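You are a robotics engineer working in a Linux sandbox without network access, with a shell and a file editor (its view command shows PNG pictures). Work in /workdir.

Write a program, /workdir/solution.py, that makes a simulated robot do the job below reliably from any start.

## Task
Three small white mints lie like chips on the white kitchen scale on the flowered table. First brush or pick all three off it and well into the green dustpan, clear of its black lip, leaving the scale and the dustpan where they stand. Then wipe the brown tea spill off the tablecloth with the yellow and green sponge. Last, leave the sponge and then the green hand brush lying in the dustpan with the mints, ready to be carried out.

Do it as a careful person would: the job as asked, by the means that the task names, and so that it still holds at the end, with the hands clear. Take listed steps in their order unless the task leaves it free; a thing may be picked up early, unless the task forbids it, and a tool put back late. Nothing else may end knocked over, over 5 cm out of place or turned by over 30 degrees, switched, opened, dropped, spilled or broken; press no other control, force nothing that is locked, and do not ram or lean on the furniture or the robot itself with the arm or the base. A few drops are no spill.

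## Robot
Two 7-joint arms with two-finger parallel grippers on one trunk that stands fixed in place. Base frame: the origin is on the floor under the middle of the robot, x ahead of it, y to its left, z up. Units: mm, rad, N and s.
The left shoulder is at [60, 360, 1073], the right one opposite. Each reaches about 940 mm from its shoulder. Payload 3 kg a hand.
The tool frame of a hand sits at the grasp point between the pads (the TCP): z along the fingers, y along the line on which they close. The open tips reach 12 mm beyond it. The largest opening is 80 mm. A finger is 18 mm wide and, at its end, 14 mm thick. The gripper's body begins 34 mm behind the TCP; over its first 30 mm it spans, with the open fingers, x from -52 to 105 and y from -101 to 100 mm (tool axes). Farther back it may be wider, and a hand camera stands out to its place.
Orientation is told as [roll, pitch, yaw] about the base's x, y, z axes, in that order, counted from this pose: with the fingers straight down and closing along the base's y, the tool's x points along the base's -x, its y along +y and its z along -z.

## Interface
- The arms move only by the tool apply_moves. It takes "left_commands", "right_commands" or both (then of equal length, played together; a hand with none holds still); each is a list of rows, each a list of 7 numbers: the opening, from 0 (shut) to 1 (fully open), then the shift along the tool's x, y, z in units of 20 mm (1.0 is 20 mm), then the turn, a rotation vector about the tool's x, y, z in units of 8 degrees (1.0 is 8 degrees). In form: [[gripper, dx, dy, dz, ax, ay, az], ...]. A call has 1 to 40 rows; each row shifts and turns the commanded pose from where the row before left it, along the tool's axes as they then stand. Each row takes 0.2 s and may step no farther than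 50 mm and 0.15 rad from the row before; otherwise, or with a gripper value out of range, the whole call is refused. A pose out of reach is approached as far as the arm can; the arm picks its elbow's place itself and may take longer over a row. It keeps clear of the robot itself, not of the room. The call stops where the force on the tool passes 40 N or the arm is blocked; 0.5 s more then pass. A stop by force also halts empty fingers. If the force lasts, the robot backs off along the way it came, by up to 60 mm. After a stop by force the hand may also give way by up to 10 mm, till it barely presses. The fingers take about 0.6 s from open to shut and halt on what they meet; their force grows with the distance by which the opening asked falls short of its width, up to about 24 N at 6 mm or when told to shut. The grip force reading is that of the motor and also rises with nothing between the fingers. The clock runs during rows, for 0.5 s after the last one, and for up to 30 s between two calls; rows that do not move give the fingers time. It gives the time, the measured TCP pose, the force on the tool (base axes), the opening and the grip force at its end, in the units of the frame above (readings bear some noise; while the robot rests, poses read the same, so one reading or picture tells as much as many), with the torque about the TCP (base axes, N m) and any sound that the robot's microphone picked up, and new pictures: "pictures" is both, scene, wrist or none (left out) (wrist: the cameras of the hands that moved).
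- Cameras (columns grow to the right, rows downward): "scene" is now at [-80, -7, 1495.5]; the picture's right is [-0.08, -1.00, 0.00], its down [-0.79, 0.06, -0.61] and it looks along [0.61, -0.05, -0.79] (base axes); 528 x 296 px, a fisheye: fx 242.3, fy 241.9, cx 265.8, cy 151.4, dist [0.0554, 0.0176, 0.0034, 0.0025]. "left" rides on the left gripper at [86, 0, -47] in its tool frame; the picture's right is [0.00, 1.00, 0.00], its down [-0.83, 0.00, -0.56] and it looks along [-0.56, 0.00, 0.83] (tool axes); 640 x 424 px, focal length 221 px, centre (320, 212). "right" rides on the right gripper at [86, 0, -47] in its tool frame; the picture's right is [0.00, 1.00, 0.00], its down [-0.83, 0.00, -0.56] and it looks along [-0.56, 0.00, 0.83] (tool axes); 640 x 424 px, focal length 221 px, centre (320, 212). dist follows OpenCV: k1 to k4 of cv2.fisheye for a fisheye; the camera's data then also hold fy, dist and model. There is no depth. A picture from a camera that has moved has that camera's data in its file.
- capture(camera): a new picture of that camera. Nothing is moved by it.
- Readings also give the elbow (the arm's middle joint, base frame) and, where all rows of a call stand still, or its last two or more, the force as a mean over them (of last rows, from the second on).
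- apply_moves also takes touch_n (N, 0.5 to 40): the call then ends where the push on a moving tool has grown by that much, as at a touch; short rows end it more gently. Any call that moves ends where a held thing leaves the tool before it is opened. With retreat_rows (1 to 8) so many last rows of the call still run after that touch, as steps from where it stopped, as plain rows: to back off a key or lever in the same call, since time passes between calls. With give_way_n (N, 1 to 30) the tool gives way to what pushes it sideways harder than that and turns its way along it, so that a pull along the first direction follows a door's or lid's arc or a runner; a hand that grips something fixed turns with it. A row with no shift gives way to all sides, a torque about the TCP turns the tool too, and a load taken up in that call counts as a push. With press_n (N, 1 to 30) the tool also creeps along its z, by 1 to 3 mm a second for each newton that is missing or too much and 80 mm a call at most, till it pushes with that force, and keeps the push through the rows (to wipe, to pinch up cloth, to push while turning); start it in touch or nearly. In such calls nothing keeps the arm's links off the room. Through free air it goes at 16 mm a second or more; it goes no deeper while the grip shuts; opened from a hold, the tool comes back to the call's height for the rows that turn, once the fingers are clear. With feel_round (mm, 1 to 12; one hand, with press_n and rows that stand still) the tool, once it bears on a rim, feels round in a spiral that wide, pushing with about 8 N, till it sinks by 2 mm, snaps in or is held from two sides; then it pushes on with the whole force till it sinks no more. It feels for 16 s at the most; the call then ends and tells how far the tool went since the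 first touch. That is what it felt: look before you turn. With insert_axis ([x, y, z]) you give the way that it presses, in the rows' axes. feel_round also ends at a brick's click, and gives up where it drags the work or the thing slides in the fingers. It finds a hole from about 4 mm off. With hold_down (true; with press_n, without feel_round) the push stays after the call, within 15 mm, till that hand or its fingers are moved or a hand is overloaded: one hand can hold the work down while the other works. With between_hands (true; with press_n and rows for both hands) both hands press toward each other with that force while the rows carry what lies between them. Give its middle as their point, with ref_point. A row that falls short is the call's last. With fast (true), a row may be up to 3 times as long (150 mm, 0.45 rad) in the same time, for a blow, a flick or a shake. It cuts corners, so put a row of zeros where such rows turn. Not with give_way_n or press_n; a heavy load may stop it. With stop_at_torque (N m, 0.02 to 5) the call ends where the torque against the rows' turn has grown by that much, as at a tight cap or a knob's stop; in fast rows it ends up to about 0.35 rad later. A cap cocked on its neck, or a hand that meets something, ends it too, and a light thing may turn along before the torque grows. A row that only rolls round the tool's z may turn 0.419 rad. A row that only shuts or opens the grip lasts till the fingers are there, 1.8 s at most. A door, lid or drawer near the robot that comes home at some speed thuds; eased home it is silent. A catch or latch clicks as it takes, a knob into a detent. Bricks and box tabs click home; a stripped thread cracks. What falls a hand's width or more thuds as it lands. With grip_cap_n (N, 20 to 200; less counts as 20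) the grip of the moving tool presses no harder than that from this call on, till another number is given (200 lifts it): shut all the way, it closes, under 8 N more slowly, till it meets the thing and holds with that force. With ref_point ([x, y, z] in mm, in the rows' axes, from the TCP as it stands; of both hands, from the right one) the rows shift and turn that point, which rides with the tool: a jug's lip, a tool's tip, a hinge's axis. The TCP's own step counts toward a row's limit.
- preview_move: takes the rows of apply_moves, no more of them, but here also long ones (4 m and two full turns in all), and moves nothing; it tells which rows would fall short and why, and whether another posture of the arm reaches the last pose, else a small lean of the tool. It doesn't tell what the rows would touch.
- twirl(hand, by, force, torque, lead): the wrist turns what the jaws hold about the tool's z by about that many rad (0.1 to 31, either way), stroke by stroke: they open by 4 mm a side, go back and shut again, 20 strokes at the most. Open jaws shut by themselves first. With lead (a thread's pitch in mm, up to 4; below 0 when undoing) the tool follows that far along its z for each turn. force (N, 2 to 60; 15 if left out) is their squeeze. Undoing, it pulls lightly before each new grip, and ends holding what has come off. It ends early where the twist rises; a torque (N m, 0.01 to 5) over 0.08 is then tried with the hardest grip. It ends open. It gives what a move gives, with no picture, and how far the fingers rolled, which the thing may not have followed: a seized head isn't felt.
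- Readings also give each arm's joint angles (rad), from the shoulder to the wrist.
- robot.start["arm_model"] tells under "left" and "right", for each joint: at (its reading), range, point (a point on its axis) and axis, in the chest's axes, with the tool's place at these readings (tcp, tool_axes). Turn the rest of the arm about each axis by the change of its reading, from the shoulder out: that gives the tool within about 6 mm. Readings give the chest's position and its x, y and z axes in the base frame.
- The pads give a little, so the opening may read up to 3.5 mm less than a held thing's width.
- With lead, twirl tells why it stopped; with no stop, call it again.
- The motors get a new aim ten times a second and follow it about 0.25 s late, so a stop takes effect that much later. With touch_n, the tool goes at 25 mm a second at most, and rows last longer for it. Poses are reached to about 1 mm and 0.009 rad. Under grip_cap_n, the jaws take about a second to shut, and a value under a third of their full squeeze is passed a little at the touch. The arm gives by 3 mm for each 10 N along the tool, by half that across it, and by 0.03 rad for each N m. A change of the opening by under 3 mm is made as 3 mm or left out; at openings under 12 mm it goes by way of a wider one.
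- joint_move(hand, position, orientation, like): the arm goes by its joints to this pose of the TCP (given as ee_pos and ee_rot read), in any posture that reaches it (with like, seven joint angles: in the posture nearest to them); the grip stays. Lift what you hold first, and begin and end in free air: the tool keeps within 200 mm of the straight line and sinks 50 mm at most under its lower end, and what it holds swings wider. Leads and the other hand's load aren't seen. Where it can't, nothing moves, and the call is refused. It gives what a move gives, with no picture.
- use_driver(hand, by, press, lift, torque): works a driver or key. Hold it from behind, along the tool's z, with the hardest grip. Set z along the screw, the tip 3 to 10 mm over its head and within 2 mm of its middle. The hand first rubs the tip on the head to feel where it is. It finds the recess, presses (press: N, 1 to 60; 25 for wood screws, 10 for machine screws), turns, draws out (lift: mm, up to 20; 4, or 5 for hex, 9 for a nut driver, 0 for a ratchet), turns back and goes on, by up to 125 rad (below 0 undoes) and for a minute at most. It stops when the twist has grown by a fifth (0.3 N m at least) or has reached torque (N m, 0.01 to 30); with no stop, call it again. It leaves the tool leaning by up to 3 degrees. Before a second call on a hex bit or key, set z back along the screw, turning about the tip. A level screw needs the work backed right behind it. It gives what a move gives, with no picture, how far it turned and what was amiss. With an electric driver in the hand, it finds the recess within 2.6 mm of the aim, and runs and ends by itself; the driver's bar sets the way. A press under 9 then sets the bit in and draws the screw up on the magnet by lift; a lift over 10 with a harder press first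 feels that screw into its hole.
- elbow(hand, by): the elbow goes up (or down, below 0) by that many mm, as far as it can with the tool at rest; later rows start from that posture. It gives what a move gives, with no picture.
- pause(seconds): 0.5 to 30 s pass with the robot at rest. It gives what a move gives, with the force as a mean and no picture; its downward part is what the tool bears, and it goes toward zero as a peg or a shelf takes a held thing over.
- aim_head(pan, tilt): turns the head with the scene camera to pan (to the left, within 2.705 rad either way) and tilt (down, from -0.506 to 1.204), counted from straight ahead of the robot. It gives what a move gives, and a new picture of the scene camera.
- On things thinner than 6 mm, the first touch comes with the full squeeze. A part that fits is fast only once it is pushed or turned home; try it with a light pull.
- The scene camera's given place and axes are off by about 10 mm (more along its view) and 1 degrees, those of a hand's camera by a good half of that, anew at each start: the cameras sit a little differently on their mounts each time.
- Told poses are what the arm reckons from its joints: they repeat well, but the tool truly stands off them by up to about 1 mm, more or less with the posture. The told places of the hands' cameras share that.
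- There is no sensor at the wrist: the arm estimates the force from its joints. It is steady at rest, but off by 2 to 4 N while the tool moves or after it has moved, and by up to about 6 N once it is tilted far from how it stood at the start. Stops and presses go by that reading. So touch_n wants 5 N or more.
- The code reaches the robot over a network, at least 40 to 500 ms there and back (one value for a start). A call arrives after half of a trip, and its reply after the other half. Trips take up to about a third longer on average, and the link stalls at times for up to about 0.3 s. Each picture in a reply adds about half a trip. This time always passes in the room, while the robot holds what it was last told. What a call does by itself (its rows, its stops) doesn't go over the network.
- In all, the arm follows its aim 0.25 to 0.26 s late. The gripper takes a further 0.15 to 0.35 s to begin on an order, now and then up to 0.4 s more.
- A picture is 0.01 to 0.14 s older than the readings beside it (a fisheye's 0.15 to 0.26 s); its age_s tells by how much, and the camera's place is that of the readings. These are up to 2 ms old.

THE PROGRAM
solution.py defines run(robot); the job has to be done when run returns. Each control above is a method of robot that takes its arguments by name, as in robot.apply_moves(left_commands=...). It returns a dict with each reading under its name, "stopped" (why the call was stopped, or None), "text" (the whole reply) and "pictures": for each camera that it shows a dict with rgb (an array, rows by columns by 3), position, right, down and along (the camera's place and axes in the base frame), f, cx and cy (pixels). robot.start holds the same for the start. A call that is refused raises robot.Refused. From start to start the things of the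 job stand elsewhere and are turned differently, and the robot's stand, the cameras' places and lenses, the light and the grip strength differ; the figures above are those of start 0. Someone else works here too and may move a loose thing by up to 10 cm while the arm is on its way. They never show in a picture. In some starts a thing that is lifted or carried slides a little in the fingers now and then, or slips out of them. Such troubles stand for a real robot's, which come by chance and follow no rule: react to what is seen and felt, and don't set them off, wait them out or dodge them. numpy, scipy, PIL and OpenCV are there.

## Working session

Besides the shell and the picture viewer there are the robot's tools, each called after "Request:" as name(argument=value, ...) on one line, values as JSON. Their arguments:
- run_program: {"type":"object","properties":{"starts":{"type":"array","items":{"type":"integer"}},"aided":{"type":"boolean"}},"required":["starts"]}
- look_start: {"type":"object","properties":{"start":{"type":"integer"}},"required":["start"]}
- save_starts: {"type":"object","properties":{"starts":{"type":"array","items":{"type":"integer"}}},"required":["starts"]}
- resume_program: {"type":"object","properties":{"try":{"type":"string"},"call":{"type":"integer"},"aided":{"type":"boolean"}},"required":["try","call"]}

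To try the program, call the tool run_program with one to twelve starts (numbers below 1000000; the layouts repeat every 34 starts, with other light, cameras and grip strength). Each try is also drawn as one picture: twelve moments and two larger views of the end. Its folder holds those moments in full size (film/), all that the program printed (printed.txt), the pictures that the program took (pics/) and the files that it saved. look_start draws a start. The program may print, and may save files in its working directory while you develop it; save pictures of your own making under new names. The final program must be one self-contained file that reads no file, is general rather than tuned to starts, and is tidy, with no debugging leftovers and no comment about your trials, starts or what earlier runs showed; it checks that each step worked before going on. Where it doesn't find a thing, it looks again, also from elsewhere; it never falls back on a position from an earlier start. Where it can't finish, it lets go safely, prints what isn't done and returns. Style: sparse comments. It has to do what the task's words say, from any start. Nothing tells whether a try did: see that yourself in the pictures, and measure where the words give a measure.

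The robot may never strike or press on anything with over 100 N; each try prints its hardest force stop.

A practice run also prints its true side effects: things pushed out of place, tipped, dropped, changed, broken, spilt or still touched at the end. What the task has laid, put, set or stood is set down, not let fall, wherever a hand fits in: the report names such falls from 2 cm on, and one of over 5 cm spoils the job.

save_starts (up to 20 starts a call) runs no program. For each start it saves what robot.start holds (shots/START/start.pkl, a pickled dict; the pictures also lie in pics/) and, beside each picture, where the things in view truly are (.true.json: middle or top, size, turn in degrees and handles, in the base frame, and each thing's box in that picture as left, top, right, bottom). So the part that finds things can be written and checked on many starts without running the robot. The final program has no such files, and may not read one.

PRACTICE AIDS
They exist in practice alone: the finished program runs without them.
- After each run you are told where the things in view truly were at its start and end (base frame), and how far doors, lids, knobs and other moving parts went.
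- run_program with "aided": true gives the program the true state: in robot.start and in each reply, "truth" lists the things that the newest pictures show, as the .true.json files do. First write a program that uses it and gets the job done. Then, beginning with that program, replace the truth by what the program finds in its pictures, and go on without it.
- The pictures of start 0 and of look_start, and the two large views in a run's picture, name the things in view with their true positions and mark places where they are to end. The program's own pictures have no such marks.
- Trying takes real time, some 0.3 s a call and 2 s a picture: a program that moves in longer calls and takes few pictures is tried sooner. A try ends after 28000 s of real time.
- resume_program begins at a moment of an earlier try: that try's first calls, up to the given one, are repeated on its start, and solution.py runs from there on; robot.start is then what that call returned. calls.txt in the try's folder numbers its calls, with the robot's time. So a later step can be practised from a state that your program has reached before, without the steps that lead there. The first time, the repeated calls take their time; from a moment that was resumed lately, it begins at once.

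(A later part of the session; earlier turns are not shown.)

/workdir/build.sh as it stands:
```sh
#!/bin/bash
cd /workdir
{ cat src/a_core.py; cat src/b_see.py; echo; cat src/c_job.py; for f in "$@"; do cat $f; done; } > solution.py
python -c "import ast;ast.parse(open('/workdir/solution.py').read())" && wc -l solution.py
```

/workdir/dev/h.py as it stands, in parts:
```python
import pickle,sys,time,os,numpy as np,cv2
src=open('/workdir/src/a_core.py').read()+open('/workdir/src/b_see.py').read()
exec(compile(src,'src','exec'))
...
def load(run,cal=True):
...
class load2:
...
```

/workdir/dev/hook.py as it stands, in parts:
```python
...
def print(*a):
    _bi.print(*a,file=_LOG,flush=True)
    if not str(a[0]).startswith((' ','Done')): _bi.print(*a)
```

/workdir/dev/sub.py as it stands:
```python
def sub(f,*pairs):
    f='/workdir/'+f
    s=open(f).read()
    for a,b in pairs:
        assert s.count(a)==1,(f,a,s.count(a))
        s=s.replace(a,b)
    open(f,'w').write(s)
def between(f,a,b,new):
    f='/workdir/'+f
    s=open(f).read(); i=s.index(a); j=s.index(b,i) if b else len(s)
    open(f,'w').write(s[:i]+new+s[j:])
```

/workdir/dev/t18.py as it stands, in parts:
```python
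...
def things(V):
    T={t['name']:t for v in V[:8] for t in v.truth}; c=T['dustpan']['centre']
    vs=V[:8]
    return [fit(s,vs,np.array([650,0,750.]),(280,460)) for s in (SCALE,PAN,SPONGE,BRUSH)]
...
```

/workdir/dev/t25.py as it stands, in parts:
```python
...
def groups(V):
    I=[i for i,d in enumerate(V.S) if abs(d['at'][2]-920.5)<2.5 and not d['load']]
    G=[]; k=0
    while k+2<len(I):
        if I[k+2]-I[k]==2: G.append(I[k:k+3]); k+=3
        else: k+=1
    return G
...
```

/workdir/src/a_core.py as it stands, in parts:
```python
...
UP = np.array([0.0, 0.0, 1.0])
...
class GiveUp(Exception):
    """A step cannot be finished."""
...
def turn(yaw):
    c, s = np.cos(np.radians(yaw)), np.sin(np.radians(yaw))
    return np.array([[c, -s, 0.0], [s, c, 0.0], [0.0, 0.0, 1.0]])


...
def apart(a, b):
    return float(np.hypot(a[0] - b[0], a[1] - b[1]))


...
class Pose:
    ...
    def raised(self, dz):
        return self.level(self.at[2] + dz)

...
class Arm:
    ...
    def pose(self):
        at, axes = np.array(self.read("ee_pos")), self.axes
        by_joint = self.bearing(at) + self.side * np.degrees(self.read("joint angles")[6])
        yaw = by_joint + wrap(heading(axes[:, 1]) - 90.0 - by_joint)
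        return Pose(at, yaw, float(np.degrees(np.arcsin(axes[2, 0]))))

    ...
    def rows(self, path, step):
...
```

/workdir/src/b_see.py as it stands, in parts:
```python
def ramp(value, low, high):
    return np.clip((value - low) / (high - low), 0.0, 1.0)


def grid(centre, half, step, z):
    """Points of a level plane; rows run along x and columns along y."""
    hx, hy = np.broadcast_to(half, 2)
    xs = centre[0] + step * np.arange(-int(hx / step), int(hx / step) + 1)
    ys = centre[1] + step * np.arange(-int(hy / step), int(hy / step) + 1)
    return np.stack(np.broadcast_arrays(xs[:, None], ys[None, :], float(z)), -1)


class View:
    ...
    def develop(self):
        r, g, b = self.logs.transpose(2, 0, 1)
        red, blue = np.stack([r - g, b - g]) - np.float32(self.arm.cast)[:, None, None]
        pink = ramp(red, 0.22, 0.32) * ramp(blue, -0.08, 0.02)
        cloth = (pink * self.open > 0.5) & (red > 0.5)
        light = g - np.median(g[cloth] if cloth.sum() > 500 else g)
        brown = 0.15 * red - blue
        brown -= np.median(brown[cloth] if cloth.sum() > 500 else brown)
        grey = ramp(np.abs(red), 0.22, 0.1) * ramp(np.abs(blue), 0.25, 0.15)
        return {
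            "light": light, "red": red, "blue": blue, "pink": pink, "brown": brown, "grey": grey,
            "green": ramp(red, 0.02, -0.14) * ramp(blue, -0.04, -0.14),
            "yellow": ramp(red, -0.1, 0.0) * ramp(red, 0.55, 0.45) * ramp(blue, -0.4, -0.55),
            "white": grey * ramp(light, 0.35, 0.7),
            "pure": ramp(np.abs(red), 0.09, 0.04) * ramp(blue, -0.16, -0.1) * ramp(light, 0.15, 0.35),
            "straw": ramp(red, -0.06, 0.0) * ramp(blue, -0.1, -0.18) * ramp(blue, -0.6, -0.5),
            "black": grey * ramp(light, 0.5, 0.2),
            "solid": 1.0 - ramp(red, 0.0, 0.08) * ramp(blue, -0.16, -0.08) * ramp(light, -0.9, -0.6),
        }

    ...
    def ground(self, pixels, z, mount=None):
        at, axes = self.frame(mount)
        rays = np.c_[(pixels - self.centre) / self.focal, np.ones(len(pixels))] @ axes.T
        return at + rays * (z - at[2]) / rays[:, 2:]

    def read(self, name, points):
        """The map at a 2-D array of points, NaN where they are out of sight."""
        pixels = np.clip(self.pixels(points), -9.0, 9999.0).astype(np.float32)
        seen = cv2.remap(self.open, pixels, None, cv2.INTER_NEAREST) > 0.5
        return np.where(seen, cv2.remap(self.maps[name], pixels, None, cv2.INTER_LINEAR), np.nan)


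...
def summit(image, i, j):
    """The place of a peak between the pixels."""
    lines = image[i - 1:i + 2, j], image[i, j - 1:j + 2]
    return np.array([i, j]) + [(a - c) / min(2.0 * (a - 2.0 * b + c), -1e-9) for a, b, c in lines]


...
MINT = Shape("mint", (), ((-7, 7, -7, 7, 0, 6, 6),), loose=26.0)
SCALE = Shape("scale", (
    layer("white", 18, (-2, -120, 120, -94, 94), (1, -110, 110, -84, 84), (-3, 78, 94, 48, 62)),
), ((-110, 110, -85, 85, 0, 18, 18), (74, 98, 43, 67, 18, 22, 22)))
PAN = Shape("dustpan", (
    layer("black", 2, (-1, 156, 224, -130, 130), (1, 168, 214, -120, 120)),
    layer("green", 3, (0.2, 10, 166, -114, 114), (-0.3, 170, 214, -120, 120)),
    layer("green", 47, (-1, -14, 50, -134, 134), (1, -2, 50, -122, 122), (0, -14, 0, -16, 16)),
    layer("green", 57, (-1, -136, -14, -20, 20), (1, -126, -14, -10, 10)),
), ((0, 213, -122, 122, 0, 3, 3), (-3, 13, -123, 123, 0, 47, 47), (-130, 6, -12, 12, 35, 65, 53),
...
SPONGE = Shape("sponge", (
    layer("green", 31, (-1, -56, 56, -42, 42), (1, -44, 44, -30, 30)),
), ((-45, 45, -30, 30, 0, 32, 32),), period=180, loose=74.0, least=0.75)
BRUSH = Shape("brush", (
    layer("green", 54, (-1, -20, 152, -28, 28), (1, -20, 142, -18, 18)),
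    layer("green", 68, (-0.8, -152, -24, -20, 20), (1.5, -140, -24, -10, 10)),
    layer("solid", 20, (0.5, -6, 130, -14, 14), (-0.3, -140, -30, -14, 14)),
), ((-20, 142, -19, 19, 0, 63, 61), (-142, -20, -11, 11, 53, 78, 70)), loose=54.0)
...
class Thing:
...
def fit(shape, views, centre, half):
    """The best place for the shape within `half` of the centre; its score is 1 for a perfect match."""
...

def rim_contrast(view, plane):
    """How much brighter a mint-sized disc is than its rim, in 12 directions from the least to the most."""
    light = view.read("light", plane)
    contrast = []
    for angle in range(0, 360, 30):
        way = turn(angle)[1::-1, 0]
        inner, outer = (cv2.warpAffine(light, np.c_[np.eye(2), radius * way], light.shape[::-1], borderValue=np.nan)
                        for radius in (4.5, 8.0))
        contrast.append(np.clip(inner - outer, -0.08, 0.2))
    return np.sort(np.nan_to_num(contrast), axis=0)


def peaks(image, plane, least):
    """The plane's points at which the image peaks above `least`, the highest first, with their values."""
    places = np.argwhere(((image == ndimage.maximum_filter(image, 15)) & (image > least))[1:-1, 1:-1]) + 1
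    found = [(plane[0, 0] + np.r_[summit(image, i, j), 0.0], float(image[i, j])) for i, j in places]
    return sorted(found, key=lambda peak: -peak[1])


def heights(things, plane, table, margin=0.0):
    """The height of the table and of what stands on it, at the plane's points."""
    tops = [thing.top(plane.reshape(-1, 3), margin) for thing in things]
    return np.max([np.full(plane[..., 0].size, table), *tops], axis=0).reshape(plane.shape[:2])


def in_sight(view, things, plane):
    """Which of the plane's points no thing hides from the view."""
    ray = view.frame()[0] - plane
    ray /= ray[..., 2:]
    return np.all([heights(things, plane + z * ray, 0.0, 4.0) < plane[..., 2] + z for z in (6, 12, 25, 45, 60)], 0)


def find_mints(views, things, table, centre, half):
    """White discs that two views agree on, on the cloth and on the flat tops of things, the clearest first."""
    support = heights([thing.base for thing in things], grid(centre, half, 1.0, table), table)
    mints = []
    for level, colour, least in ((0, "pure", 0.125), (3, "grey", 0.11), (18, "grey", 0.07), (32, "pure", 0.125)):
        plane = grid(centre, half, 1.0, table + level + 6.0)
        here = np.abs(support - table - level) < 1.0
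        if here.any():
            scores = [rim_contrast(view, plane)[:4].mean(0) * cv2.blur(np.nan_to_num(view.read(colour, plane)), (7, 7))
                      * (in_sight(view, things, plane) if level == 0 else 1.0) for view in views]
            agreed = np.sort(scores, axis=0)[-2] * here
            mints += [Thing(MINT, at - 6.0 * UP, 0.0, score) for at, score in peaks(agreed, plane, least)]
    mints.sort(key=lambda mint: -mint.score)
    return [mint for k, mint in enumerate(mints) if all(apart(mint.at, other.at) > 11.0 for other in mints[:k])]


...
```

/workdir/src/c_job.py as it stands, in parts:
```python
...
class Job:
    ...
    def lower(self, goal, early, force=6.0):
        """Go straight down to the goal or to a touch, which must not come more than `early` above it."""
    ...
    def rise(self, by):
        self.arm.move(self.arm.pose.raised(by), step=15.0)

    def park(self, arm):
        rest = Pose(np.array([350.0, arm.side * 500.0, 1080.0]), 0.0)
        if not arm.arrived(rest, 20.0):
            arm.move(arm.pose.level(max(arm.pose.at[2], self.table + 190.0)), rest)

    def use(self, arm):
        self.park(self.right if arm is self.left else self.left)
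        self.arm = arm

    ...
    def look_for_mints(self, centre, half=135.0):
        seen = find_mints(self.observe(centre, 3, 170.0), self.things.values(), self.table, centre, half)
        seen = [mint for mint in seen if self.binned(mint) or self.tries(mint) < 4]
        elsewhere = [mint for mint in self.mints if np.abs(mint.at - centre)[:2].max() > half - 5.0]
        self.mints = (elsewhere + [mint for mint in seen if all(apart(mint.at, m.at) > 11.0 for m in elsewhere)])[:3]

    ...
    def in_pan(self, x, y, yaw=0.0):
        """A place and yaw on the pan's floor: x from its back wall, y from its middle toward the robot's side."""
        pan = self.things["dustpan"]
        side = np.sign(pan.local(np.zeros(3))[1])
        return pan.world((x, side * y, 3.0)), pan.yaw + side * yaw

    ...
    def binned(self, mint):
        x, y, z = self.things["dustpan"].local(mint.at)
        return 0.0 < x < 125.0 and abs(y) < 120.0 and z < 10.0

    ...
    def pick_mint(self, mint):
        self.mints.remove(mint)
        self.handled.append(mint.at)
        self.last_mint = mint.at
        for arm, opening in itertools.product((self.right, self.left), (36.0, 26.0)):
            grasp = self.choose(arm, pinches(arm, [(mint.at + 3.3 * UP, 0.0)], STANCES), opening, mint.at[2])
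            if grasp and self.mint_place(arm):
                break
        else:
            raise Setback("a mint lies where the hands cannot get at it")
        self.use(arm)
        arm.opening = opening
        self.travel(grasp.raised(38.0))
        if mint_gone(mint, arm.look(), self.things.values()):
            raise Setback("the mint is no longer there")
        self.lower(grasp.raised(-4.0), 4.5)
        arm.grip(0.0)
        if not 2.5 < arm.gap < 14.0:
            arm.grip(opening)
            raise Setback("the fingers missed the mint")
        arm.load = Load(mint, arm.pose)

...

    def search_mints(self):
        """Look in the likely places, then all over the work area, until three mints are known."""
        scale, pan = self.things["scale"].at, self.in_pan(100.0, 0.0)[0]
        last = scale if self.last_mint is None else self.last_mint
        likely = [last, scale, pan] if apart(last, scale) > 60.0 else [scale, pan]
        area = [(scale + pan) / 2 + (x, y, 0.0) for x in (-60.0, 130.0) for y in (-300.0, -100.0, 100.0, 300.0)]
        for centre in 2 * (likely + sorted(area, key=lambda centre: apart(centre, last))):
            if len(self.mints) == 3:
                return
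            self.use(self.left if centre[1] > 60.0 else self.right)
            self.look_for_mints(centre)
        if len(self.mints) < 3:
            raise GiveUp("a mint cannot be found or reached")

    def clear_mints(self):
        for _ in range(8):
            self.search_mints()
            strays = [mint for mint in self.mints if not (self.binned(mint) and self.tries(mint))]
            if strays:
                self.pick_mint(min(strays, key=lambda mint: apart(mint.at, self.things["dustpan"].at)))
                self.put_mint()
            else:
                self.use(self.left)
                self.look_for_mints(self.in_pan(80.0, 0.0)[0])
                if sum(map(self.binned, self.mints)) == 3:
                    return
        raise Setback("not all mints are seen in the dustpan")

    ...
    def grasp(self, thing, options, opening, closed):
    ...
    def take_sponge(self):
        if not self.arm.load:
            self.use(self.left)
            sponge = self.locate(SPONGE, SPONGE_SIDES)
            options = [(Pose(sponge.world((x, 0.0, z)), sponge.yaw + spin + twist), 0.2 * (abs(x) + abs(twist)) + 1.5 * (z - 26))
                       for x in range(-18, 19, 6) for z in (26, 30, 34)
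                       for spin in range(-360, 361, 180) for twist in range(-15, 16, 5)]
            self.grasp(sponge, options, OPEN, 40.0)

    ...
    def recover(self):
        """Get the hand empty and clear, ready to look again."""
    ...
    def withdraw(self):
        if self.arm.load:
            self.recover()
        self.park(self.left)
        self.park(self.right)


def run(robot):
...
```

View /workdir/dev/m.png

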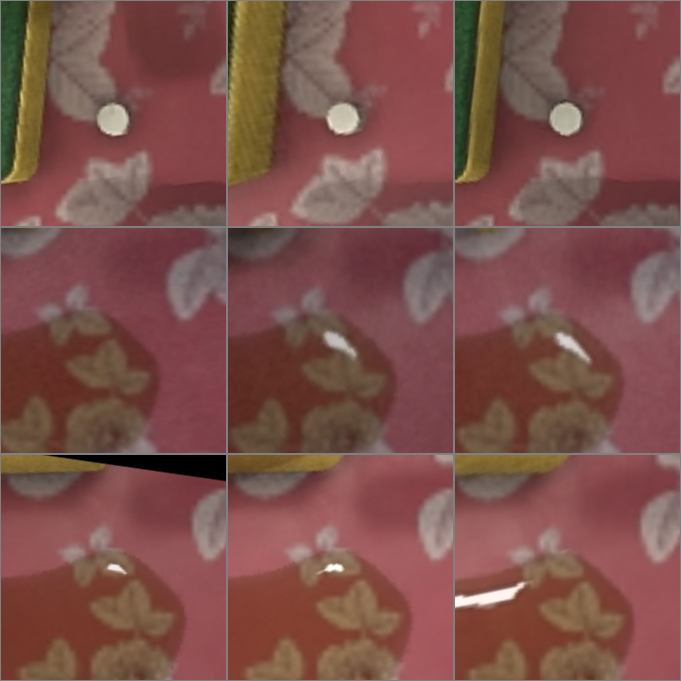

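```bash
cd /workdir && python - <<'E'
import sys; sys.path.insert(0,'dev')
from sub import *
between('src/b_see.py','def rim_contrast','def peaks','''def rim_contrast(view, plane, radii=(4.5, 8.0)):
    """How much brighter it is at the inner radius than at the outer, in 12 directions from the least to the most."""
    light = view.read("light", plane)
    contrast = []
    for angle in range(0, 360, 30):
        way = turn(angle)[1::-1, 0]
        inner, outer = (cv2.warpAffine(light, np.c_[np.eye(2), radius * way], light.shape[::-1], borderValue=np.nan)
                        for radius in radii)
        contrast.append(inner - outer)
    return np.sort(np.nan_to_num(contrast), axis=0)


''')
between('src/b_see.py','def find_mints','    mints.sort(','''def disc_score(view, plane):
    """Mints on white, which show only by the shadow round them; 1 is enough."""
    grey = cv2.blur(np.nan_to_num(view.read("grey", plane)), (7, 7))
    return rim_contrast(view, plane)[:4].clip(-0.08, 0.2).mean(0) * grey / 0.07


def spot_score(view, plane, colour):
    """Mints on a coloured ground, flat or on edge; 1 is enough."""
    white = cv2.blur(np.nan_to_num(view.read(colour, plane)), (3, 3))
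    return cv2.blur(rim_contrast(view, plane, (1.5, 9.0))[:4].clip(-0.08, 0.4).mean(0) * white, (3, 3)) / 0.24


def find_mints(views, things, table, centre, half):
    """Mints that two views agree on, on the cloth and on the flat tops of things, the clearest first."""
    scorers = {0: lambda view, plane: spot_score(view, plane, "pure") * in_sight(view, things, plane),
               3: functools.partial(spot_score, colour="grey"),
               18: disc_score,
               32: functools.partial(spot_score, colour="pure")}
    support = heights([thing.base for thing in things], grid(centre, half, 1.0, table), table)
    mints = []
    for level, score in scorers.items():
        plane = grid(centre, half, 1.0, table + level + 6.0)
        here = np.abs(support - table - level) < 1.0
        if here.any():
            agreed = np.sort([score(view, plane) for view in views], axis=0)[-2] * here
            mints += [Thing(MINT, at - 6.0 * UP, 0.0, value) for at, value in peaks(agreed, plane)]
''')
between('src/b_see.py','def peaks','def heights','''def peaks(image, plane):
    """The plane's points at which the image peaks above 1, with their values; a flat peak counts at its middle."""
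    shape = image + 0.2 * cv2.GaussianBlur(image, (0, 0), 2.5)
    places = np.argwhere(((shape == ndimage.maximum_filter(shape, 15)) & (image > 1.0))[1:-1, 1:-1]) + 1
    return [(plane[0, 0] + np.r_[summit(shape, i, j), 0.0], float(image[i, j])) for i, j in places]


''')
sub('src/b_see.py',('ramp(light, 0.15, 0.35),','ramp(light, -0.2, 0.0),'))
E
cat > dev/t30.py <<'E'
# full mint detector: hits, errors, false ones
import sys,glob,warnings,collections; sys.path.insert(0,'dev'); warnings.simplefilter('ignore')
from h import *
from t25 import groups
from multiprocessing import Pool
def one(run):
    V=load2(run[5:]); out=[]
    th=[fit(s,V[:8],np.array([650,0,750.]),(280,460)) for s in (SCALE,PAN,SPONGE,BRUSH)]
    for g in groups(V)[:24]:
        vs=[V[i] for i in g]; M={(tuple(t['centre']),t['tilt']) for v in vs for t in v.truth if t['name']=='mint'}
        if not any(v.truth for v in vs): continue
        c=np.mean([v.ground(v.centre[None]+(0,-25),750.)[0] for v in vs],0)
        F=find_mints(vs,th,750.,c,135.)
        for f in F:
            m=[(m,t) for m,t in M if apart(f.at,m)<6]
            if m: out.append(('hit',(round(f.at[2]-750),'edge' if 60<m[0][1]<120 else 'flat'),f.score,apart(f.at,m[0][0]),run[5:],g[0]))
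            else: out.append(('false',run[5:],g[0],f.at.round().tolist(),round(f.score,2)))
        for m,t in M:
            if np.abs(np.array(m[:2])-c[:2]).max()<110 and not any(apart(f.at,m)<6 for f in F): out.append(('miss',run[5:],m,t))
    return out
if __name__=='__main__':
    with Pool(2) as p: A=sum(p.map(one,sorted(sum([glob.glob(a) for a in sys.argv[1:]],[])),1),[])
    H=collections.defaultdict(list)
    for a in A:
        if a[0]=='hit': H[a[1]].append(a[2:4])
    for k in sorted(H): x=np.array(H[k]); print(k,len(x),'score',np.percentile(x[:,0],[0,10,50]).round(2),'err',np.percentile(x[:,1],[50,90,100]).round(1))
    print(*[a for a in A if a[0]=='false'][:30],sep='\n'); print(collections.Counter(a[1:] for a in A if a[0]=='miss'))
E
time python dev/t30.py 'runs/01[3459]*'
```

```text
(0, 'edge') 12 score [1.45 1.5  1.62] err [1.5 2.7 3.2]
(0, 'flat') 43 score [1.23 1.57 1.67] err [1.3 2.7 4.9]
(3, 'edge') 2 score [1.53 1.54 1.58] err [1.3 1.4 1.5]
(3, 'flat') 81 score [1.66 1.67 1.67] err [0.9 1.6 2.5]
(18, 'flat') 196 score [1.29 1.95 2.44] err [1.  2.  3.2]
(32, 'flat') 4 score [1.67 1.67 1.67] err [1.5 1.9 1.9]
('false', '019_start52', 67, [608.0, -47.0, 750.0], 1.33)
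Counter({('019_start53', (475.0, 16.0, 753.0), 0): 5, ('019_start81', (494.0, -49.0, 756.0), 95): 5, ('013_start5', (417.0, -126.0, 753.0), 180): 4, ('019_start52', (548.0, 12.0, 753.0), 0): 4, ('013_start0', (560.0, 54.0, 753.0), 180): 3, ('019_start78', (421.0, 24.0, 756.0), 95): 3, ('019_start43', (612.0, -62.0, 756.0), 95): 2, ('013_start6', (557.0, -35.0, 753.0), 0): 1, ('019_start78', (425.0, 182.0, 756.0), 0): 1})
real	1m22.405s
user	2m28.666s
sys	0m9.744s
```

```bash
cd /workdir && grep -B2 -A1 "passed its limit" runs/01[2-9]*/log.txt | cut -c1-175 | sed 's/runs\///; s/log.txt//; s/stopped in row//' | head -60; echo; grep -h -B1 "grip_cap_n': 20.0} .* gap 1[01]\." runs/015*/log.txt | grep touch_n | awk '{print $8,$9,$10,$(NF-1)}' | head -0; grep -h -B1 "grip_cap_n': 20.0} .* gap 1[01]\." runs/015*/log.txt | grep -v '^--' | sed 's/.*-> //' | cut -c1-90 | head -24
```

```text
014_start41/- * mint_gone False [0.0s]
014_start41/-   151.6 r 10 rows {'touch_n': 8.0} -> (544 -282 792.1) yaw 55 pitch 0 gap 35.8 gf 0.0 F [0.7, 1.3, -0.7] elb 1333 [2s]
014_start41/:   154.2 r 11 rows {'touch_n': 6.0} -> (544 -282 780.6) yaw 54 pitch 0 gap 35.8 gf 0.5 F [0.0, 1.5, 1.9] STOP  10 (right hand): the forc
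014_start41/-   156.6 r 1 rows {'grip_cap_n': 20.0} -> (544 -282 780.6) yaw 54 pitch 0 gap 10.8 gf 19.3 F [0.6, 1.1, -0.5] elb 1326 [4s]
--
015_start41/-   126.2 r 10 rows {'touch_n': 8.0} -> (544 -282 791.7) yaw 54 pitch 0 gap 35.9 gf 0.1 F [0.9, 0.7, 1.0] elb 1331 [3s]
015_start41/-   129.0 r 11 rows {'touch_n': 6.0} -> (545 -281 780.4) yaw 54 pitch 0 gap 35.9 gf 0.5 F [1.6, 2.0, 2.9] elb 1325 [4s]
015_start41/:   130.5 r 1 rows {'grip_cap_n': 20.0} -> (546 -281 780.5) yaw 54 pitch 0 gap 29.2 gf 2.0 F [1.3, 2.3, 0.2] STOP  1 (right hand): the fo
015_start41/-   132.1 r 1 rows {'grip_cap_n': 20.0} -> (546 -281 780.5) yaw 54 pitch 0 gap 35.8 gf 0.0 F [1.3, 2.0, -0.8] elb 1324 [4s]
--
015_start48/-   127.9 r 10 rows {'touch_n': 8.0} -> (500 -288 791.7) yaw 54 pitch -0 gap 35.9 gf 0.1 F [1.0, 2.0, 2.5] elb 1346 [3s]
015_start48/-   130.8 r 11 rows {'touch_n': 6.0} -> (500 -288 780.3) yaw 54 pitch -0 gap 35.5 gf 0.0 F [3.4, 0.9, 2.6] elb 1340 [4s]
015_start48/:   133.2 r 1 rows {'grip_cap_n': 20.0} -> (500 -289 780.3) yaw 54 pitch 0 gap 10.1 gf 20.3 F [2.9, -2.3, 1.5] STOP  1 (right hand): the 
015_start48/- * choose right ('(469 248 768.6) yaw 239 pitch 0', 'room 7.8 slack 26') [0.5s]
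--
019_start79/-   187.6 r 10 rows {'touch_n': 8.0} -> (531 241 776.8) yaw 89 pitch -0 gap 35.9 gf 0.0 F [-1.0, 1.3, 1.1] elb 1142 [2s]
019_start79/-   190.7 r 11 rows {'touch_n': 6.0} -> (531 243 765.6) yaw 89 pitch -0 gap 36.2 gf 0.7 F [-1.5, 1.3, 3.0] elb 1132 [3s]
019_start79/:   192.2 r 1 rows {'grip_cap_n': 20.0} -> (531 242 765.5) yaw 89 pitch -0 gap 15.4 gf 0.0 F [-1.1, 1.0, 1.1] STOP  1 (right hand): the f
019_start79/-   193.6 r 1 rows {'grip_cap_n': 20.0} -> (531 242 765.6) yaw 89 pitch -0 gap 36.2 gf 0.6 F [-1.1, 0.9, 0.3] elb 1132 [2s]
--
019_start80/-   192.3 r 10 rows {'touch_n': 8.0} -> (474 -284 792.4) yaw 55 pitch 0 gap 36.0 gf 0.1 F [-1.6, 1.8, -0.3] elb 1354 [2s]
019_start80/-   195.1 r 11 rows {'touch_n': 6.0} -> (474 -284 780.3) yaw 56 pitch -0 gap 36.0 gf 0.1 F [-1.5, 0.8, -0.5] elb 1347 [3s]
019_start80/:   196.7 r 1 rows {'grip_cap_n': 20.0} -> (474 -283 780.3) yaw 56 pitch 0 gap 10.7 gf 17.3 F [-0.8, 2.1, -0.6] STOP  1 (right hand): the
019_start80/- * choose right ('(471 248 768.7) yaw 71 pitch 0', 'room 6.8 slack 66') [0.2s]

(552 -134 780.8) yaw 69 pitch -0 gap 36.4 gf 0.0 F [0.9, 0.3, -0.5] elb 1304 [2s]
(552 -134 780.8) yaw 69 pitch -0 gap 10.8 gf 19.0 F [0.9, 0.2, -0.5] elb 1304 [3s]
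(481 -176 780.2) yaw 69 pitch -0 gap 36.0 gf 0.1 F [0.4, -0.2, -0.3] elb 1334 [2s]
(482 -176 780.5) yaw 69 pitch 0 gap 10.8 gf 17.5 F [1.2, 0.5, -2.3] elb 1334 [2s]
(507 -289 780.7) yaw 54 pitch -0 gap 35.7 gf 0.0 F [0.6, 0.4, -1.8] elb 1337 [3s]
(507 -289 780.8) yaw 54 pitch -0 gap 10.8 gf 18.9 F [0.6, 0.4, -1.8] elb 1337 [2s]
(482 -228 780.6) yaw 63 pitch 0 gap 36.0 gf 0.0 F [0.0, 1.0, 2.3] elb 1340 [4s]
(482 -228 780.6) yaw 63 pitch 0 gap 10.8 gf 17.2 F [0.1, 1.4, 2.6] elb 1340 [7s]
(624 -227 780.5) yaw 58 pitch -0 gap 36.2 gf 0.1 F [-0.9, 1.2, 4.1] elb 1289 [5s]
(624 -227 780.5) yaw 58 pitch 0 gap 10.8 gf 19.0 F [-2.9, 1.5, 5.5] elb 1289 [7s]
(545 -282 780.4) yaw 54 pitch -0 gap 35.8 gf 0.0 F [-0.4, 0.8, 3.0] elb 1325 [4s]
(545 -283 780.5) yaw 55 pitch -1 gap 10.6 gf 21.7 F [0.4, 2.4, 1.2] elb 1325 [5s]
(547 -242 780.7) yaw 83 pitch 0 gap 35.7 gf 0.2 F [-1.2, -0.8, 1.5] elb 1321 [3s]
(547 -242 780.6) yaw 83 pitch 0 gap 10.9 gf 17.2 F [-0.8, -1.2, 1.3] elb 1321 [4s]
(619 -256 780.6) yaw 55 pitch 0 gap 36.0 gf 0.5 F [-0.8, -0.3, 2.5] elb 1296 [3s]
(620 -256 780.6) yaw 56 pitch 0 gap 10.9 gf 17.4 F [-1.2, 0.0, 4.7] elb 1295 [5s]
(569 -276 780.8) yaw 54 pitch -0 gap 35.7 gf 0.0 F [-0.4, 0.1, 1.1] elb 1317 [3s]
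(568 -276 780.6) yaw 54 pitch 0 gap 10.9 gf 18.1 F [-0.3, 0.4, 0.3] elb 1317 [4s]
(605 -193 780.8) yaw 62 pitch 0 gap 36.0 gf 0.0 F [-1.4, 0.6, 2.0] STOP stopped in row 11 
(606 -193 780.9) yaw 62 pitch 0 gap 10.6 gf 16.9 F [-0.4, 0.7, 1.1] elb 1292 [4s]
(677 -238 780.8) yaw 56 pitch 0 gap 35.8 gf 0.0 F [-2.2, 0.4, 3.2] elb 1263 [5s]
(677 -238 780.8) yaw 56 pitch -0 gap 11.0 gf 15.9 F [-0.9, 0.0, 3.5] elb 1263 [5s]
(539 -244 780.8) yaw 59 pitch -0 gap 35.8 gf 0.2 F [0.1, 1.1, 0.9] STOP stopped in row 11 
(539 -244 780.8) yaw 59 pitch -0 gap 10.4 gf 16.1 F [0.3, 1.6, 0.9] elb 1324 [3s]
```

```bash
cd /workdir && python - <<'E'
import sys; sys.path.insert(0,'dev')
from sub import *
between('src/c_job.py','    def search_mints','    def clear_mints','''    def scan(self):
        """Look in the likely places, then all over the work area, until three mints are known."""
        scale, pan = self.things["scale"].at, self.in_pan(100.0, 0.0)[0]
        last = scale if self.last_mint is None else self.last_mint
        likely = [last, scale, pan] if apart(last, scale) > 60.0 else [scale, pan]
        area = [(scale + pan) / 2 + (x, y, 0.0) for x in (-60.0, 130.0) for y in (-300.0, -100.0, 100.0, 300.0)]
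        for centre in likely + sorted(area, key=lambda centre: apart(centre, last)):
            if len(self.mints) < 3:
                self.use(self.left if centre[1] > 60.0 else self.right)
                self.look_for_mints(centre)
        return len(self.mints) == 3

    def search_mints(self):
        if not self.scan() and not self.left.load:
            # A mint may lie too close to the sponge to be seen or taken.
            self.take_sponge()
            self.handled = [mint.at for mint in self.mints if self.binned(mint)]
        if not self.scan():
            raise GiveUp("a mint cannot be found or reached")

''')
sub('src/c_job.py',
 ('''        for arm, opening in itertools.product((self.right, self.left), (36.0, 26.0)):''',
  '''        for arm, opening in itertools.product([arm for arm in (self.right, self.left) if not arm.load], (36.0, 26.0)):'''),
 ('''        self.lower(grasp.raised(-4.0), 4.5)
''','''        self.lower(grasp.raised(-4.0), 4.5)
        self.rise(0.6)
'''),
 ('''        if not self.arm.load:
            self.use(self.left)
            sponge =''','''        self.use(self.left)
        if not self.arm.load:
            sponge ='''),
 ('''        if self.arm.load:
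            self.recover()
        self.park(self.left)''','''        for arm in (self.right, self.left):
            if arm.load:
                self.use(arm)
                self.recover()
        self.park(self.left)'''))
E
cat > dev/inject.py <<'E'

# ---- injected slips: at a random share of the whole carry ----
_INJ=dict(rng=None,done={},left=None)
_WANT=dict(mint=3,sponge=0,brush=0)
_send2=Arm.send
def _s2(self,rows,**o):
    if _INJ['rng'] is None: _INJ['rng']=np.random.default_rng(int(abs(self.robot.start['left_ee_pos'][0])*10+abs(self.robot.start['right_ee_pos'][1])*1000)+1)
    rng=_INJ['rng']; name=self.load and self.load.thing.shape.name
    if not name: _INJ['left']=None if self.name=='right' or not _INJ.get('busy') else _INJ['left']
    if name and not o and _INJ['done'].get(name,0)<_WANT[name] and (name!='sponge' or _INJ.get('wiped')):
        if _INJ['left'] is None: _INJ['left']=rng.uniform(0,620)
        d=np.cumsum([np.linalg.norm(r[1:4])*20 for r in rows])
        if d[-1]<=_INJ['left']: _INJ['left']-=d[-1]
        else:
            k=int(np.argmax(d>_INJ['left'])); _INJ['left']=None
            _INJ['done'][name]=_INJ['done'].get(name,0)+1
            k=max(k-2,0); op=self.load.thing.shape.loose/80
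            new=[list(r) for r in rows[:k+4]]
            for r in new[k:]: r[0]=op
            print('INJECT',name,k,len(rows),self.pose.at.round())
            _send2(self,new); _send2(self,[[op]+[0.]*6]*3); _send2(self,[self.still])
            return 'the held thing left the tool'
    return _send2(self,rows,**o)
Arm.send=_s2
_w=Job.wipe
def _w2(self):
    _w(self); _INJ['wiped']=True
Job.wipe=_w2
E
cat > dev/mintsonly.py <<'E'

def _stop(self): raise GiveUp('MINTS OK')
Job.wipe=_stop
E
./build.sh dev/hook.py dev/inject.py dev/mintsonly.py
```

```text
1171 solution.py
```

Request:
run_program(starts=[43,53,78,81,83,84,85,86], aided=true)

```text
start 43: the program ran to its end; ended at 1276 s after 604 calls; force stops 1, the hardest at 40 N; side effects: mint was let fall 3 cm into its place; picture: runs/020_start43/film.png
truly, at the start (base frame, mm): mint middle [606.0, -193.0, 771.0], turned 121.0 degrees; dustpan middle [600.0, 142.0, 782.0], turned 90.0 degrees; mint middle [678.0, -237.0, 771.0], turned 122.0 degrees; mint middle [539.0, -245.0, 771.0], turned -158.0 degrees; sponge middle [521.0, -106.0, 766.0]; hand brush middle [800.0, 10.0, 789.0], turned 90.0 degrees; marker pen middle [850.0, 190.0, 759.0], turned 102.0 degrees; kitchen scale middle [620.0, -260.0, 759.0], turned 90.0 degrees; tied handle middle [822.0, 415.0, 836.0]; finished bucket middle [820.0, 415.0, 825.0], turned 160.0 degrees; long loose string middle [976.0, 106.0, 766.0]; long loose string middle [987.0, 124.0, 762.0]; kitchen scale tare button middle [706.0, -205.0, 769.0], slid to -0.0 (shut 0.0, open 2.0); long loose string middle [978.0, 28.0, 760.0]; long loose string middle [991.0, 240.0, 759.0]; long loose string middle [1005.0, 26.0, 765.0]
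truly, at the end (base frame, mm): mint middle [527.0, 131.0, 756.0], turned -137.0 degrees; dustpan middle [600.0, 142.0, 782.0], turned 90.0 degrees; mint middle [515.0, 87.0, 753.0], turned -129.0 degrees; mint middle [539.0, -245.0, 771.0], turned -158.0 degrees; sponge middle [523.0, -106.0, 766.0]; hand brush middle [800.0, 10.0, 789.0], turned 90.0 degrees
truly, parts that move: kitchen scale tare button slides from 0 (shut) to 2 (open) mm: -0 at the start, -0 to -0 on the way, -0 at the end
INJECT mint 1 7 [528. -40. 787.]
Setback: the mint slipped out
INJECT mint 1 13 [ 678. -237.  800.]
Setback: the mint slipped out
INJECT mint 0 6 [518.  62. 817.]
Setback: the mint slipped out
Setback: a mint lies where the hands cannot get at it
Setback: a mint lies where the hands cannot get at it
Setback: a mint lies where the hands cannot get at it
Setback: a mint lies where the hands cannot get at it
Setback: a mint lies where the hands cannot get at it
Setback: a mint lies where the hands cannot get at it
Setback: a mint lies where the hands cannot get at it
Setback: a mint lies where the hands cannot get at it
Setback: a mint lies where the hands cannot get at it
Setback: a mint lies where the hands cannot get at it
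Setback: a mint lies where the hands cannot get at it
Setback: a mint lies where the hands cannot get at it
Setback: a mint lies where the hands cannot get at it
Setback: a mint lies where the hands cannot get at it
Setback: a mint lies where the hands cannot get at it
Setback: a mint lies where the hands cannot get at it
Setback: a mint lies where the hands cannot get at it
Stopped, as there were too many setbacks. Not done: putting the mints in the dustpan; wiping up the tea; leaving the sponge in the dustpan; leaving the brush in the dustpan.

start 53: the program ran to its end; ended at 324 s after 164 calls; force stops 0; side effects: sponge was laid on the spill, not wiped over it; picture: runs/020_start53/film.png
truly, at the start (base frame, mm): mint middle [625.0, -271.0, 771.0], turned -154.0 degrees; dustpan middle [550.0, 192.0, 782.0], turned 90.0 degrees; mint middle [559.0, -140.0, 771.0], turned -173.0 degrees; mint middle [547.0, -204.0, 771.0], turned 120.0 degrees; sponge middle [450.0, -33.0, 766.0]; hand brush middle [725.0, 116.0, 789.0], turned -89.0 degrees; kitchen scale middle [570.0, -210.0, 759.0], turned 90.0 degrees; kitchen scale tare button middle [656.0, -155.0, 769.0], slid to -0.0 (shut 0.0, open 2.0); plastic bag middle [784.0, -415.0, 760.0]; single paper bucket middle [853.0, -191.0, 824.0], turned 101.0 degrees; paper bucket middle [748.0, -600.0, 840.0], turned 90.0 degrees; paper bucket middle [748.0, -600.0, 832.0], turned 30.0 degrees; paper bucket middle [748.0, -600.0, 824.0], turned 105.0 degrees; packing sleeve middle [748.0, -600.0, 845.0]; marker pen middle [800.0, 240.0, 759.0], turned 102.0 degrees; tied handle middle [772.0, 465.0, 836.0]
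truly, at the end (base frame, mm): mint middle [470.0, 247.0, 760.0], turned -6.0 degrees; dustpan middle [550.0, 193.0, 782.0], turned 90.0 degrees; mint middle [476.0, 181.0, 756.0], turned -180.0 degrees; mint middle [456.0, 213.0, 757.0], turned -106.0 degrees; sponge middle [449.0, -36.0, 766.0]; hand brush middle [725.0, 116.0, 789.0], turned -89.0 degrees
truly, parts that move: kitchen scale tare button slides from 0 (shut) to 2 (open) mm: -0 at the start, -0 to -0 on the way, -0 at the end
Setback: the mint is no longer there
INJECT mint 0 4 [474. 184. 816.]
Setback: the mint slipped out
INJECT mint 2 7 [507. -80. 800.]
Setback: the mint slipped out
INJECT mint 0 7 [530. -88. 800.]
Setback: the mint slipped out
Stopped, as MINTS OK. Not done: wiping up the tea; leaving the sponge in the dustpan; leaving the brush in the dustpan.

start 78: the program ran to its end; ended at 1213 s after 622 calls; force stops 0; side effects: mint was let fall 5 cm into its place; picture: runs/020_start78/film.png
truly, at the start (base frame, mm): mint middle [556.0, -140.0, 771.0], turned 169.0 degrees; dustpan middle [500.0, 192.0, 782.0], turned 90.0 degrees; mint middle [509.0, -136.0, 771.0], turned -121.0 degrees; mint middle [564.0, -287.0, 771.0], turned 60.0 degrees; sponge middle [420.0, -30.0, 766.0]; hand brush middle [700.0, 60.0, 789.0], turned 90.0 degrees; single paper bucket middle [803.0, -191.0, 824.0], turned 101.0 degrees; kitchen scale tare button middle [606.0, -155.0, 769.0], slid to -0.0 (shut 0.0, open 2.0); kitchen scale middle [520.0, -210.0, 759.0], turned 90.0 degrees; tied handle middle [722.0, 465.0, 836.0]; marker pen middle [750.0, 240.0, 759.0], turned 102.0 degrees; plastic bag middle [734.0, -415.0, 760.0]; finished bucket middle [720.0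, 465.0, 825.0], turned 160.0 degrees; paper bucket middle [698.0, -600.0, 840.0], turned 90.0 degrees; paper bucket middle [698.0, -600.0, 832.0], turned 30.0 degrees; paper bucket middle [698.0, -600.0, 824.0], turned 105.0 degrees
truly, at the end (base frame, mm): 
truly, parts that move: kitchen scale tare button slides from 0 (shut) to 2 (open) mm: -0 at the start, -0 to -0 on the way, -0 at the end
INJECT mint 0 7 [485. -92. 801.]
Setback: the mint slipped out
INJECT mint 1 7 [430.   9. 802.]
Setback: the mint slipped out
INJECT mint 0 6 [418. 110. 815.]
Setback: the mint slipped out
Setback: a mint lies where the hands cannot get at it
Setback: a mint lies where the hands cannot get at it
Setback: a mint lies where the hands cannot get at it
Setback: a mint lies where the hands cannot get at it
Setback: a mint lies where the hands cannot get at it
Setback: a mint lies where the hands cannot get at it
Setback: a mint lies where the hands cannot get at it
Setback: a mint lies where the hands cannot get at it
Setback: a mint lies where the hands cannot get at it
Setback: a mint lies where the hands cannot get at it
Setback: a mint lies where the hands cannot get at it
Setback: a mint lies where the hands cannot get at it
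Setback: a mint lies where the hands cannot get at it
Setback: a mint lies where the hands cannot get at it
Setback: a mint lies where the hands cannot get at it
Setback: a mint lies where the hands cannot get at it
Setback: a mint lies where the hands cannot get at it
Stopped, as there were too many setbacks. Not done: putting the mints in the dustpan; wiping up the tea; leaving the sponge in the dustpan; leaving the brush in the dustpan.

start 81: the program ran to its end; ended at 904 s after 457 calls; force stops 0; side effects: bucket done was pushed out of place; bucket done was pushed out of place; mint was dropped, not set down; mint was let fall 5 cm into its place; picture: runs/020_start81/film.png
truly, at the start (base frame, mm): mint middle [530.0, -201.0, 771.0], turned -131.0 degrees; dustpan middle [550.0, 192.0, 782.0], turned 90.0 degrees; mint middle [543.0, -286.0, 771.0], turned -69.0 degrees; mint middle [545.0, -136.0, 771.0], turned 50.0 degrees; sponge middle [532.0, -51.0, 766.0]; hand brush middle [733.0, 121.0, 789.0], turned -86.0 degrees; kitchen scale middle [570.0, -210.0, 759.0], turned 90.0 degrees; kitchen scale tare button middle [656.0, -155.0, 769.0], slid to -0.0 (shut 0.0, open 2.0); single paper bucket middle [853.0, -191.0, 824.0], turned 101.0 degrees; plastic bag middle [784.0, -415.0, 760.0]; marker pen middle [800.0, 240.0, 759.0], turned 102.0 degrees; paper bucket middle [748.0, -600.0, 840.0], turned 90.0 degrees; paper bucket middle [748.0, -600.0, 832.0], turned 30.0 degrees; paper bucket middle [748.0, -600.0, 824.0], turned 105.0 degrees; packing sleeve middle [748.0, -600.0, 845.0]; tied handle middle [772.0, 465.0, 836.0]
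truly, at the end (base frame, mm): dustpan middle [550.0, 192.0, 782.0], turned 90.0 degrees; sponge middle [531.0, -51.0, 766.0]; hand brush middle [733.0, 121.0, 789.0], turned -86.0 degrees
truly, parts that move: kitchen scale tare button slides from 0 (shut) to 2 (open) mm: -0 at the start, -0 to -0 on the way, -0 at the end
Setback: the fingers missed the mint
INJECT mint 2 9 [ 542. -288.  786.]
Setback: the mint slipped out
INJECT mint 0 6 [474. 105. 815.]
Setback: the mint slipped out
Setback: a mint lies where the hands cannot get at it
Setback: a mint lies where the hands cannot get at it
Setback: a mint lies where the hands cannot get at it
Setback: a mint lies where the hands cannot get at it
Setback: a mint lies where the hands cannot get at it
Setback: a mint lies where the hands cannot get at it
Setback: a mint lies where the hands cannot get at it
Setback: a mint lies where the hands cannot get at it
Stopped, as a mint cannot be found or reached. Not done: putting the mints in the dustpan; wiping up the tea; leaving the sponge in the dustpan; leaving the brush in the dustpan.

start 83: the program ran to its end; ended at 870 s after 420 calls; force stops 0; side effects: bucket done was pushed out of place; sponge was laid on the spill, not wiped over it; picture: runs/020_start83/film.png
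truly, at the start (base frame, mm): mint middle [522.0, -268.0, 771.0], turned -175.0 degrees; dustpan middle [550.0, 192.0, 782.0], turned 90.0 degrees; mint middle [540.0, -176.0, 771.0], turned -156.0 degrees; mint middle [473.0, -246.0, 771.0], turned 95.0 degrees; sponge middle [512.0, -60.0, 766.0]; hand brush middle [750.0, 60.0, 789.0], turned 90.0 degrees; kitchen scale middle [570.0, -210.0, 759.0], turned 90.0 degrees; kitchen scale tare button middle [656.0, -155.0, 769.0], slid to -0.0 (shut 0.0, open 2.0); single paper bucket middle [853.0, -191.0, 824.0], turned 101.0 degrees; marker pen middle [800.0, 240.0, 759.0], turned 102.0 degrees; tied handle middle [772.0, 465.0, 836.0]; plastic bag middle [784.0, -415.0, 760.0]; finished bucket middle [770.0, 465.0, 825.0], turned 160.0 degrees; paper bucket middle [748.0, -600.0, 840.0], turned 90.0 degrees; paper bucket middle [748.0, -600.0, 832.0], turned 30.0 degrees; paper bucket middle [748.0, -600.0, 824.0], turned 105.0 degrees
truly, at the end (base frame, mm): mint middle [446.0, 159.0, 756.0], turned -53.0 degrees; dustpan middle [555.0, 153.0, 782.0], turned 68.0 degrees; mint middle [483.0, 145.0, 756.0], turned -105.0 degrees; mint middle [458.0, 154.0, 756.0], turned -177.0 degrees; sponge middle [512.0, -61.0, 766.0]; hand brush middle [750.0, 60.0, 789.0], turned 90.0 degrees
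truly, parts that move: kitchen scale tare button slides from 0 (shut) to 2 (open) mm: -0 at the start, -0 to -0 on the way, -0 at the end
INJECT mint 1 8 [ 524. -128.  800.]
Setback: the mint slipped out
Setback: a mint lies where the hands cannot get at it
Setback: a mint lies where the hands cannot get at it
Setback: a mint lies where the hands cannot get at it
Setback: a mint lies where the hands cannot get at it
INJECT mint 0 7 [ 509. -104.  787.]
Setback: the mint slipped out
INJECT mint 0 13 [ 474. -245.  788.]
Setback: the mint slipped out
Stopped, as a mint cannot be found or reached. Not done: putting the mints in the dustpan; wiping up the tea; leaving the sponge in the dustpan; leaving the brush in the dustpan.

start 84: the program ran to its end; ended at 1484 s after 690 calls; force stops 0; side effects: mint was dropped, not set down; mint was let fall 5 cm into its place; picture: runs/020_start84/film.png
truly, at the start (base frame, mm): mint middle [453.0, -251.0, 771.0], turned 56.0 degrees; dustpan middle [500.0, 142.0, 782.0], turned 90.0 degrees; mint middle [482.0, -254.0, 771.0], turned 12.0 degrees; mint middle [475.0, -313.0, 771.0], turned 156.0 degrees; sponge middle [403.0, -92.0, 766.0]; hand brush middle [700.0, 9.0, 789.0], turned 90.0 degrees; marker pen middle [750.0, 190.0, 759.0], turned 102.0 degrees; kitchen scale middle [520.0, -260.0, 759.0], turned 90.0 degrees; kitchen scale tare button middle [606.0, -205.0, 769.0], slid to -0.0 (shut 0.0, open 2.0); long loose string middle [876.0, 106.0, 766.0]; single paper bucket middle [803.0, -242.0, 824.0], turned 100.0 degrees; long loose string middle [888.0, 124.0, 762.0]; tied handle middle [722.0, 414.0, 836.0]; long loose string middle [878.0, 28.0, 760.0]; plastic bag middle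 [734.0, -466.0, 760.0]; long loose string middle [905.0, 26.0, 765.0]
truly, at the end (base frame, mm): mint middle [428.0, 132.0, 756.0], turned 156.0 degrees; dustpan middle [500.0, 142.0, 782.0], turned 90.0 degrees; mint middle [411.0, 161.0, 757.0], turned 121.0 degrees; mint middle [425.0, 79.0, 753.0], turned 149.0 degrees; sponge middle [404.0, -95.0, 766.0]; hand brush middle [700.0, 9.0, 789.0], turned 90.0 degrees; kitchen scale middle [520.0, -260.0, 759.0], turned 90.0 degrees; paper bucket middle [698.0, -650.0, 840.0], turned 90.0 degrees; paper bucket middle [698.0, -650.0, 832.0], turned 30.0 degrees; paper bucket middle [698.0, -650.0, 824.0], turned 105.0 degrees; packing sleeve middle [698.0, -650.0, 845.0]
truly, parts that move: kitchen scale tare button slides from 0 (shut) to 2 (open) mm: -0 at the start, -0 to -0 on the way, -0 at the end
INJECT mint 0 3 [ 451. -167.  787.]
Setback: the mint slipped out
INJECT mint 0 6 [427.  61. 816.]
Setback: the mint slipped out
Setback: a mint lies where the hands cannot get at it
Setback: a mint lies where the hands cannot get at it
Setback: a mint lies where the hands cannot get at it
Setback: a mint lies where the hands cannot get at it
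Setback: a mint lies where the hands cannot get at it
Setback: a mint lies where the hands cannot get at it
Setback: a mint lies where the hands cannot get at it
Setback: a mint lies where the hands cannot get at it
Setback: a mint lies where the hands cannot get at it
Setback: a mint lies where the hands cannot get at it
Setback: a mint lies where the hands cannot get at it
Setback: a mint lies where the hands cannot get at it
Setback: the left hand did not get down
Setback: a mint lies where the hands cannot get at it
Setback: a mint lies where the hands cannot get at it
Setback: a mint lies where the hands cannot get at it
Setback: a mint lies where the hands cannot get at it
Setback: a mint lies where the hands cannot get at it
Stopped, as there were too many setbacks. Not done: putting the mints in the dustpan; wiping up the tea; leaving the sponge in the dustpan; leaving the brush in the dustpan.

start 85: the program ran to its end; ended at 253 s after 115 calls; force stops 0; side effects: sponge was laid on the spill, not wiped over it; picture: runs/020_start85/film.png
truly, at the start (base frame, mm): mint middle [477.0, -161.0, 771.0], turned -118.0 degrees; dustpan middle [550.0, 242.0, 782.0], turned 90.0 degrees; mint middle [584.0, -141.0, 771.0], turned -39.0 degrees; mint middle [578.0, -108.0, 771.0], turned -12.0 degrees; sponge middle [464.0, -4.0, 766.0]; hand brush middle [750.0, 109.0, 789.0], turned 90.0 degrees; kitchen scale middle [570.0, -160.0, 759.0], turned 90.0 degrees; plastic bag middle [784.0, -366.0, 760.0]; single paper bucket middle [853.0, -142.0, 824.0], turned 100.0 degrees; kitchen scale tare button middle [656.0, -105.0, 769.0], slid to -0.0 (shut 0.0, open 2.0); paper bucket middle [748.0, -550.0, 840.0], turned 90.0 degrees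; paper bucket middle [748.0, -550.0, 832.0], turned 30.0 degrees; paper bucket middle [748.0, -550.0, 824.0], turned 105.0 degrees; packing sleeve middle [748.0, -550.0, 845.0]; marker pen middle [800.0, 290.0, 759.0], turned 102.0 degrees; tied handle middle [772.0, 514.0, 836.0]
truly, at the end (base frame, mm): mint middle [470.0, 299.0, 757.0], turned -114.0 degrees; dustpan middle [549.0, 242.0, 782.0], turned 90.0 degrees; mint middle [457.0, 262.0, 757.0], turned 51.0 degrees; mint middle [476.0, 232.0, 756.0], turned -3.0 degrees; sponge middle [464.0, -4.0, 766.0]; hand brush middle [750.0, 109.0, 789.0], turned 90.0 degrees
truly, parts that move: kitchen scale tare button slides from 0 (shut) to 2 (open) mm: -0 at the start, -0 to -0 on the way, -0 at the end
INJECT mint 0 4 [476. 233. 816.]
Setback: the mint slipped out
Stopped, as MINTS OK. Not done: wiping up the tea; leaving the sponge in the dustpan; leaving the brush in the dustpan.

start 86: the program ran to its end; ended at 327 s after 162 calls; force stops 0; side effects: sponge was laid on the spill, not wiped over it; picture: runs/020_start86/film.png
truly, at the start (base frame, mm): mint middle [565.0, -309.0, 771.0], turned 69.0 degrees; dustpan middle [550.0, 142.0, 782.0], turned 90.0 degrees; mint middle [610.0, -257.0, 771.0], turned -39.0 degrees; mint middle [570.0, -270.0, 771.0], turned 12.0 degrees; sponge middle [516.0, -104.0, 766.0]; hand brush middle [750.0, 9.0, 789.0], turned 90.0 degrees; kitchen scale middle [570.0, -260.0, 759.0], turned 90.0 degrees; kitchen scale tare button middle [656.0, -205.0, 769.0], slid to -0.0 (shut 0.0, open 2.0); paper bucket middle [748.0, -650.0, 840.0], turned 90.0 degrees; paper bucket middle [748.0, -650.0, 832.0], turned 30.0 degrees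; paper bucket middle [748.0, -650.0, 824.0], turned 105.0 degrees; packing sleeve middle [748.0, -650.0, 845.0]; plastic bag middle [784.0, -466.0, 760.0]
truly, at the end (base frame, mm): mint middle [470.0, 196.0, 757.0], turned 87.0 degrees; dustpan middle [550.0, 142.0, 782.0], turned 90.0 degrees; mint middle [477.0, 126.0, 756.0], turned 49.0 degrees; mint middle [460.0, 161.0, 757.0], turned 125.0 degrees; sponge middle [516.0, -104.0, 766.0]; hand brush middle [750.0, 9.0, 789.0], turned 90.0 degrees
truly, parts that move: kitchen scale tare button slides from 0 (shut) to 2 (open) mm: -0 at the start, -0 to -0 on the way, -0 at the end
INJECT mint 0 7 [479. -40. 786.]
Setback: the mint slipped out
INJECT mint 0 4 [476. 132. 817.]
Setback: the mint slipped out
INJECT mint 0 6 [ 570. -269.  785.]
Setback: the mint slipped out
Stopped, as MINTS OK. Not done: wiping up the tea; leaving the sponge in the dustpan; leaving the brush in the dustpan.
```

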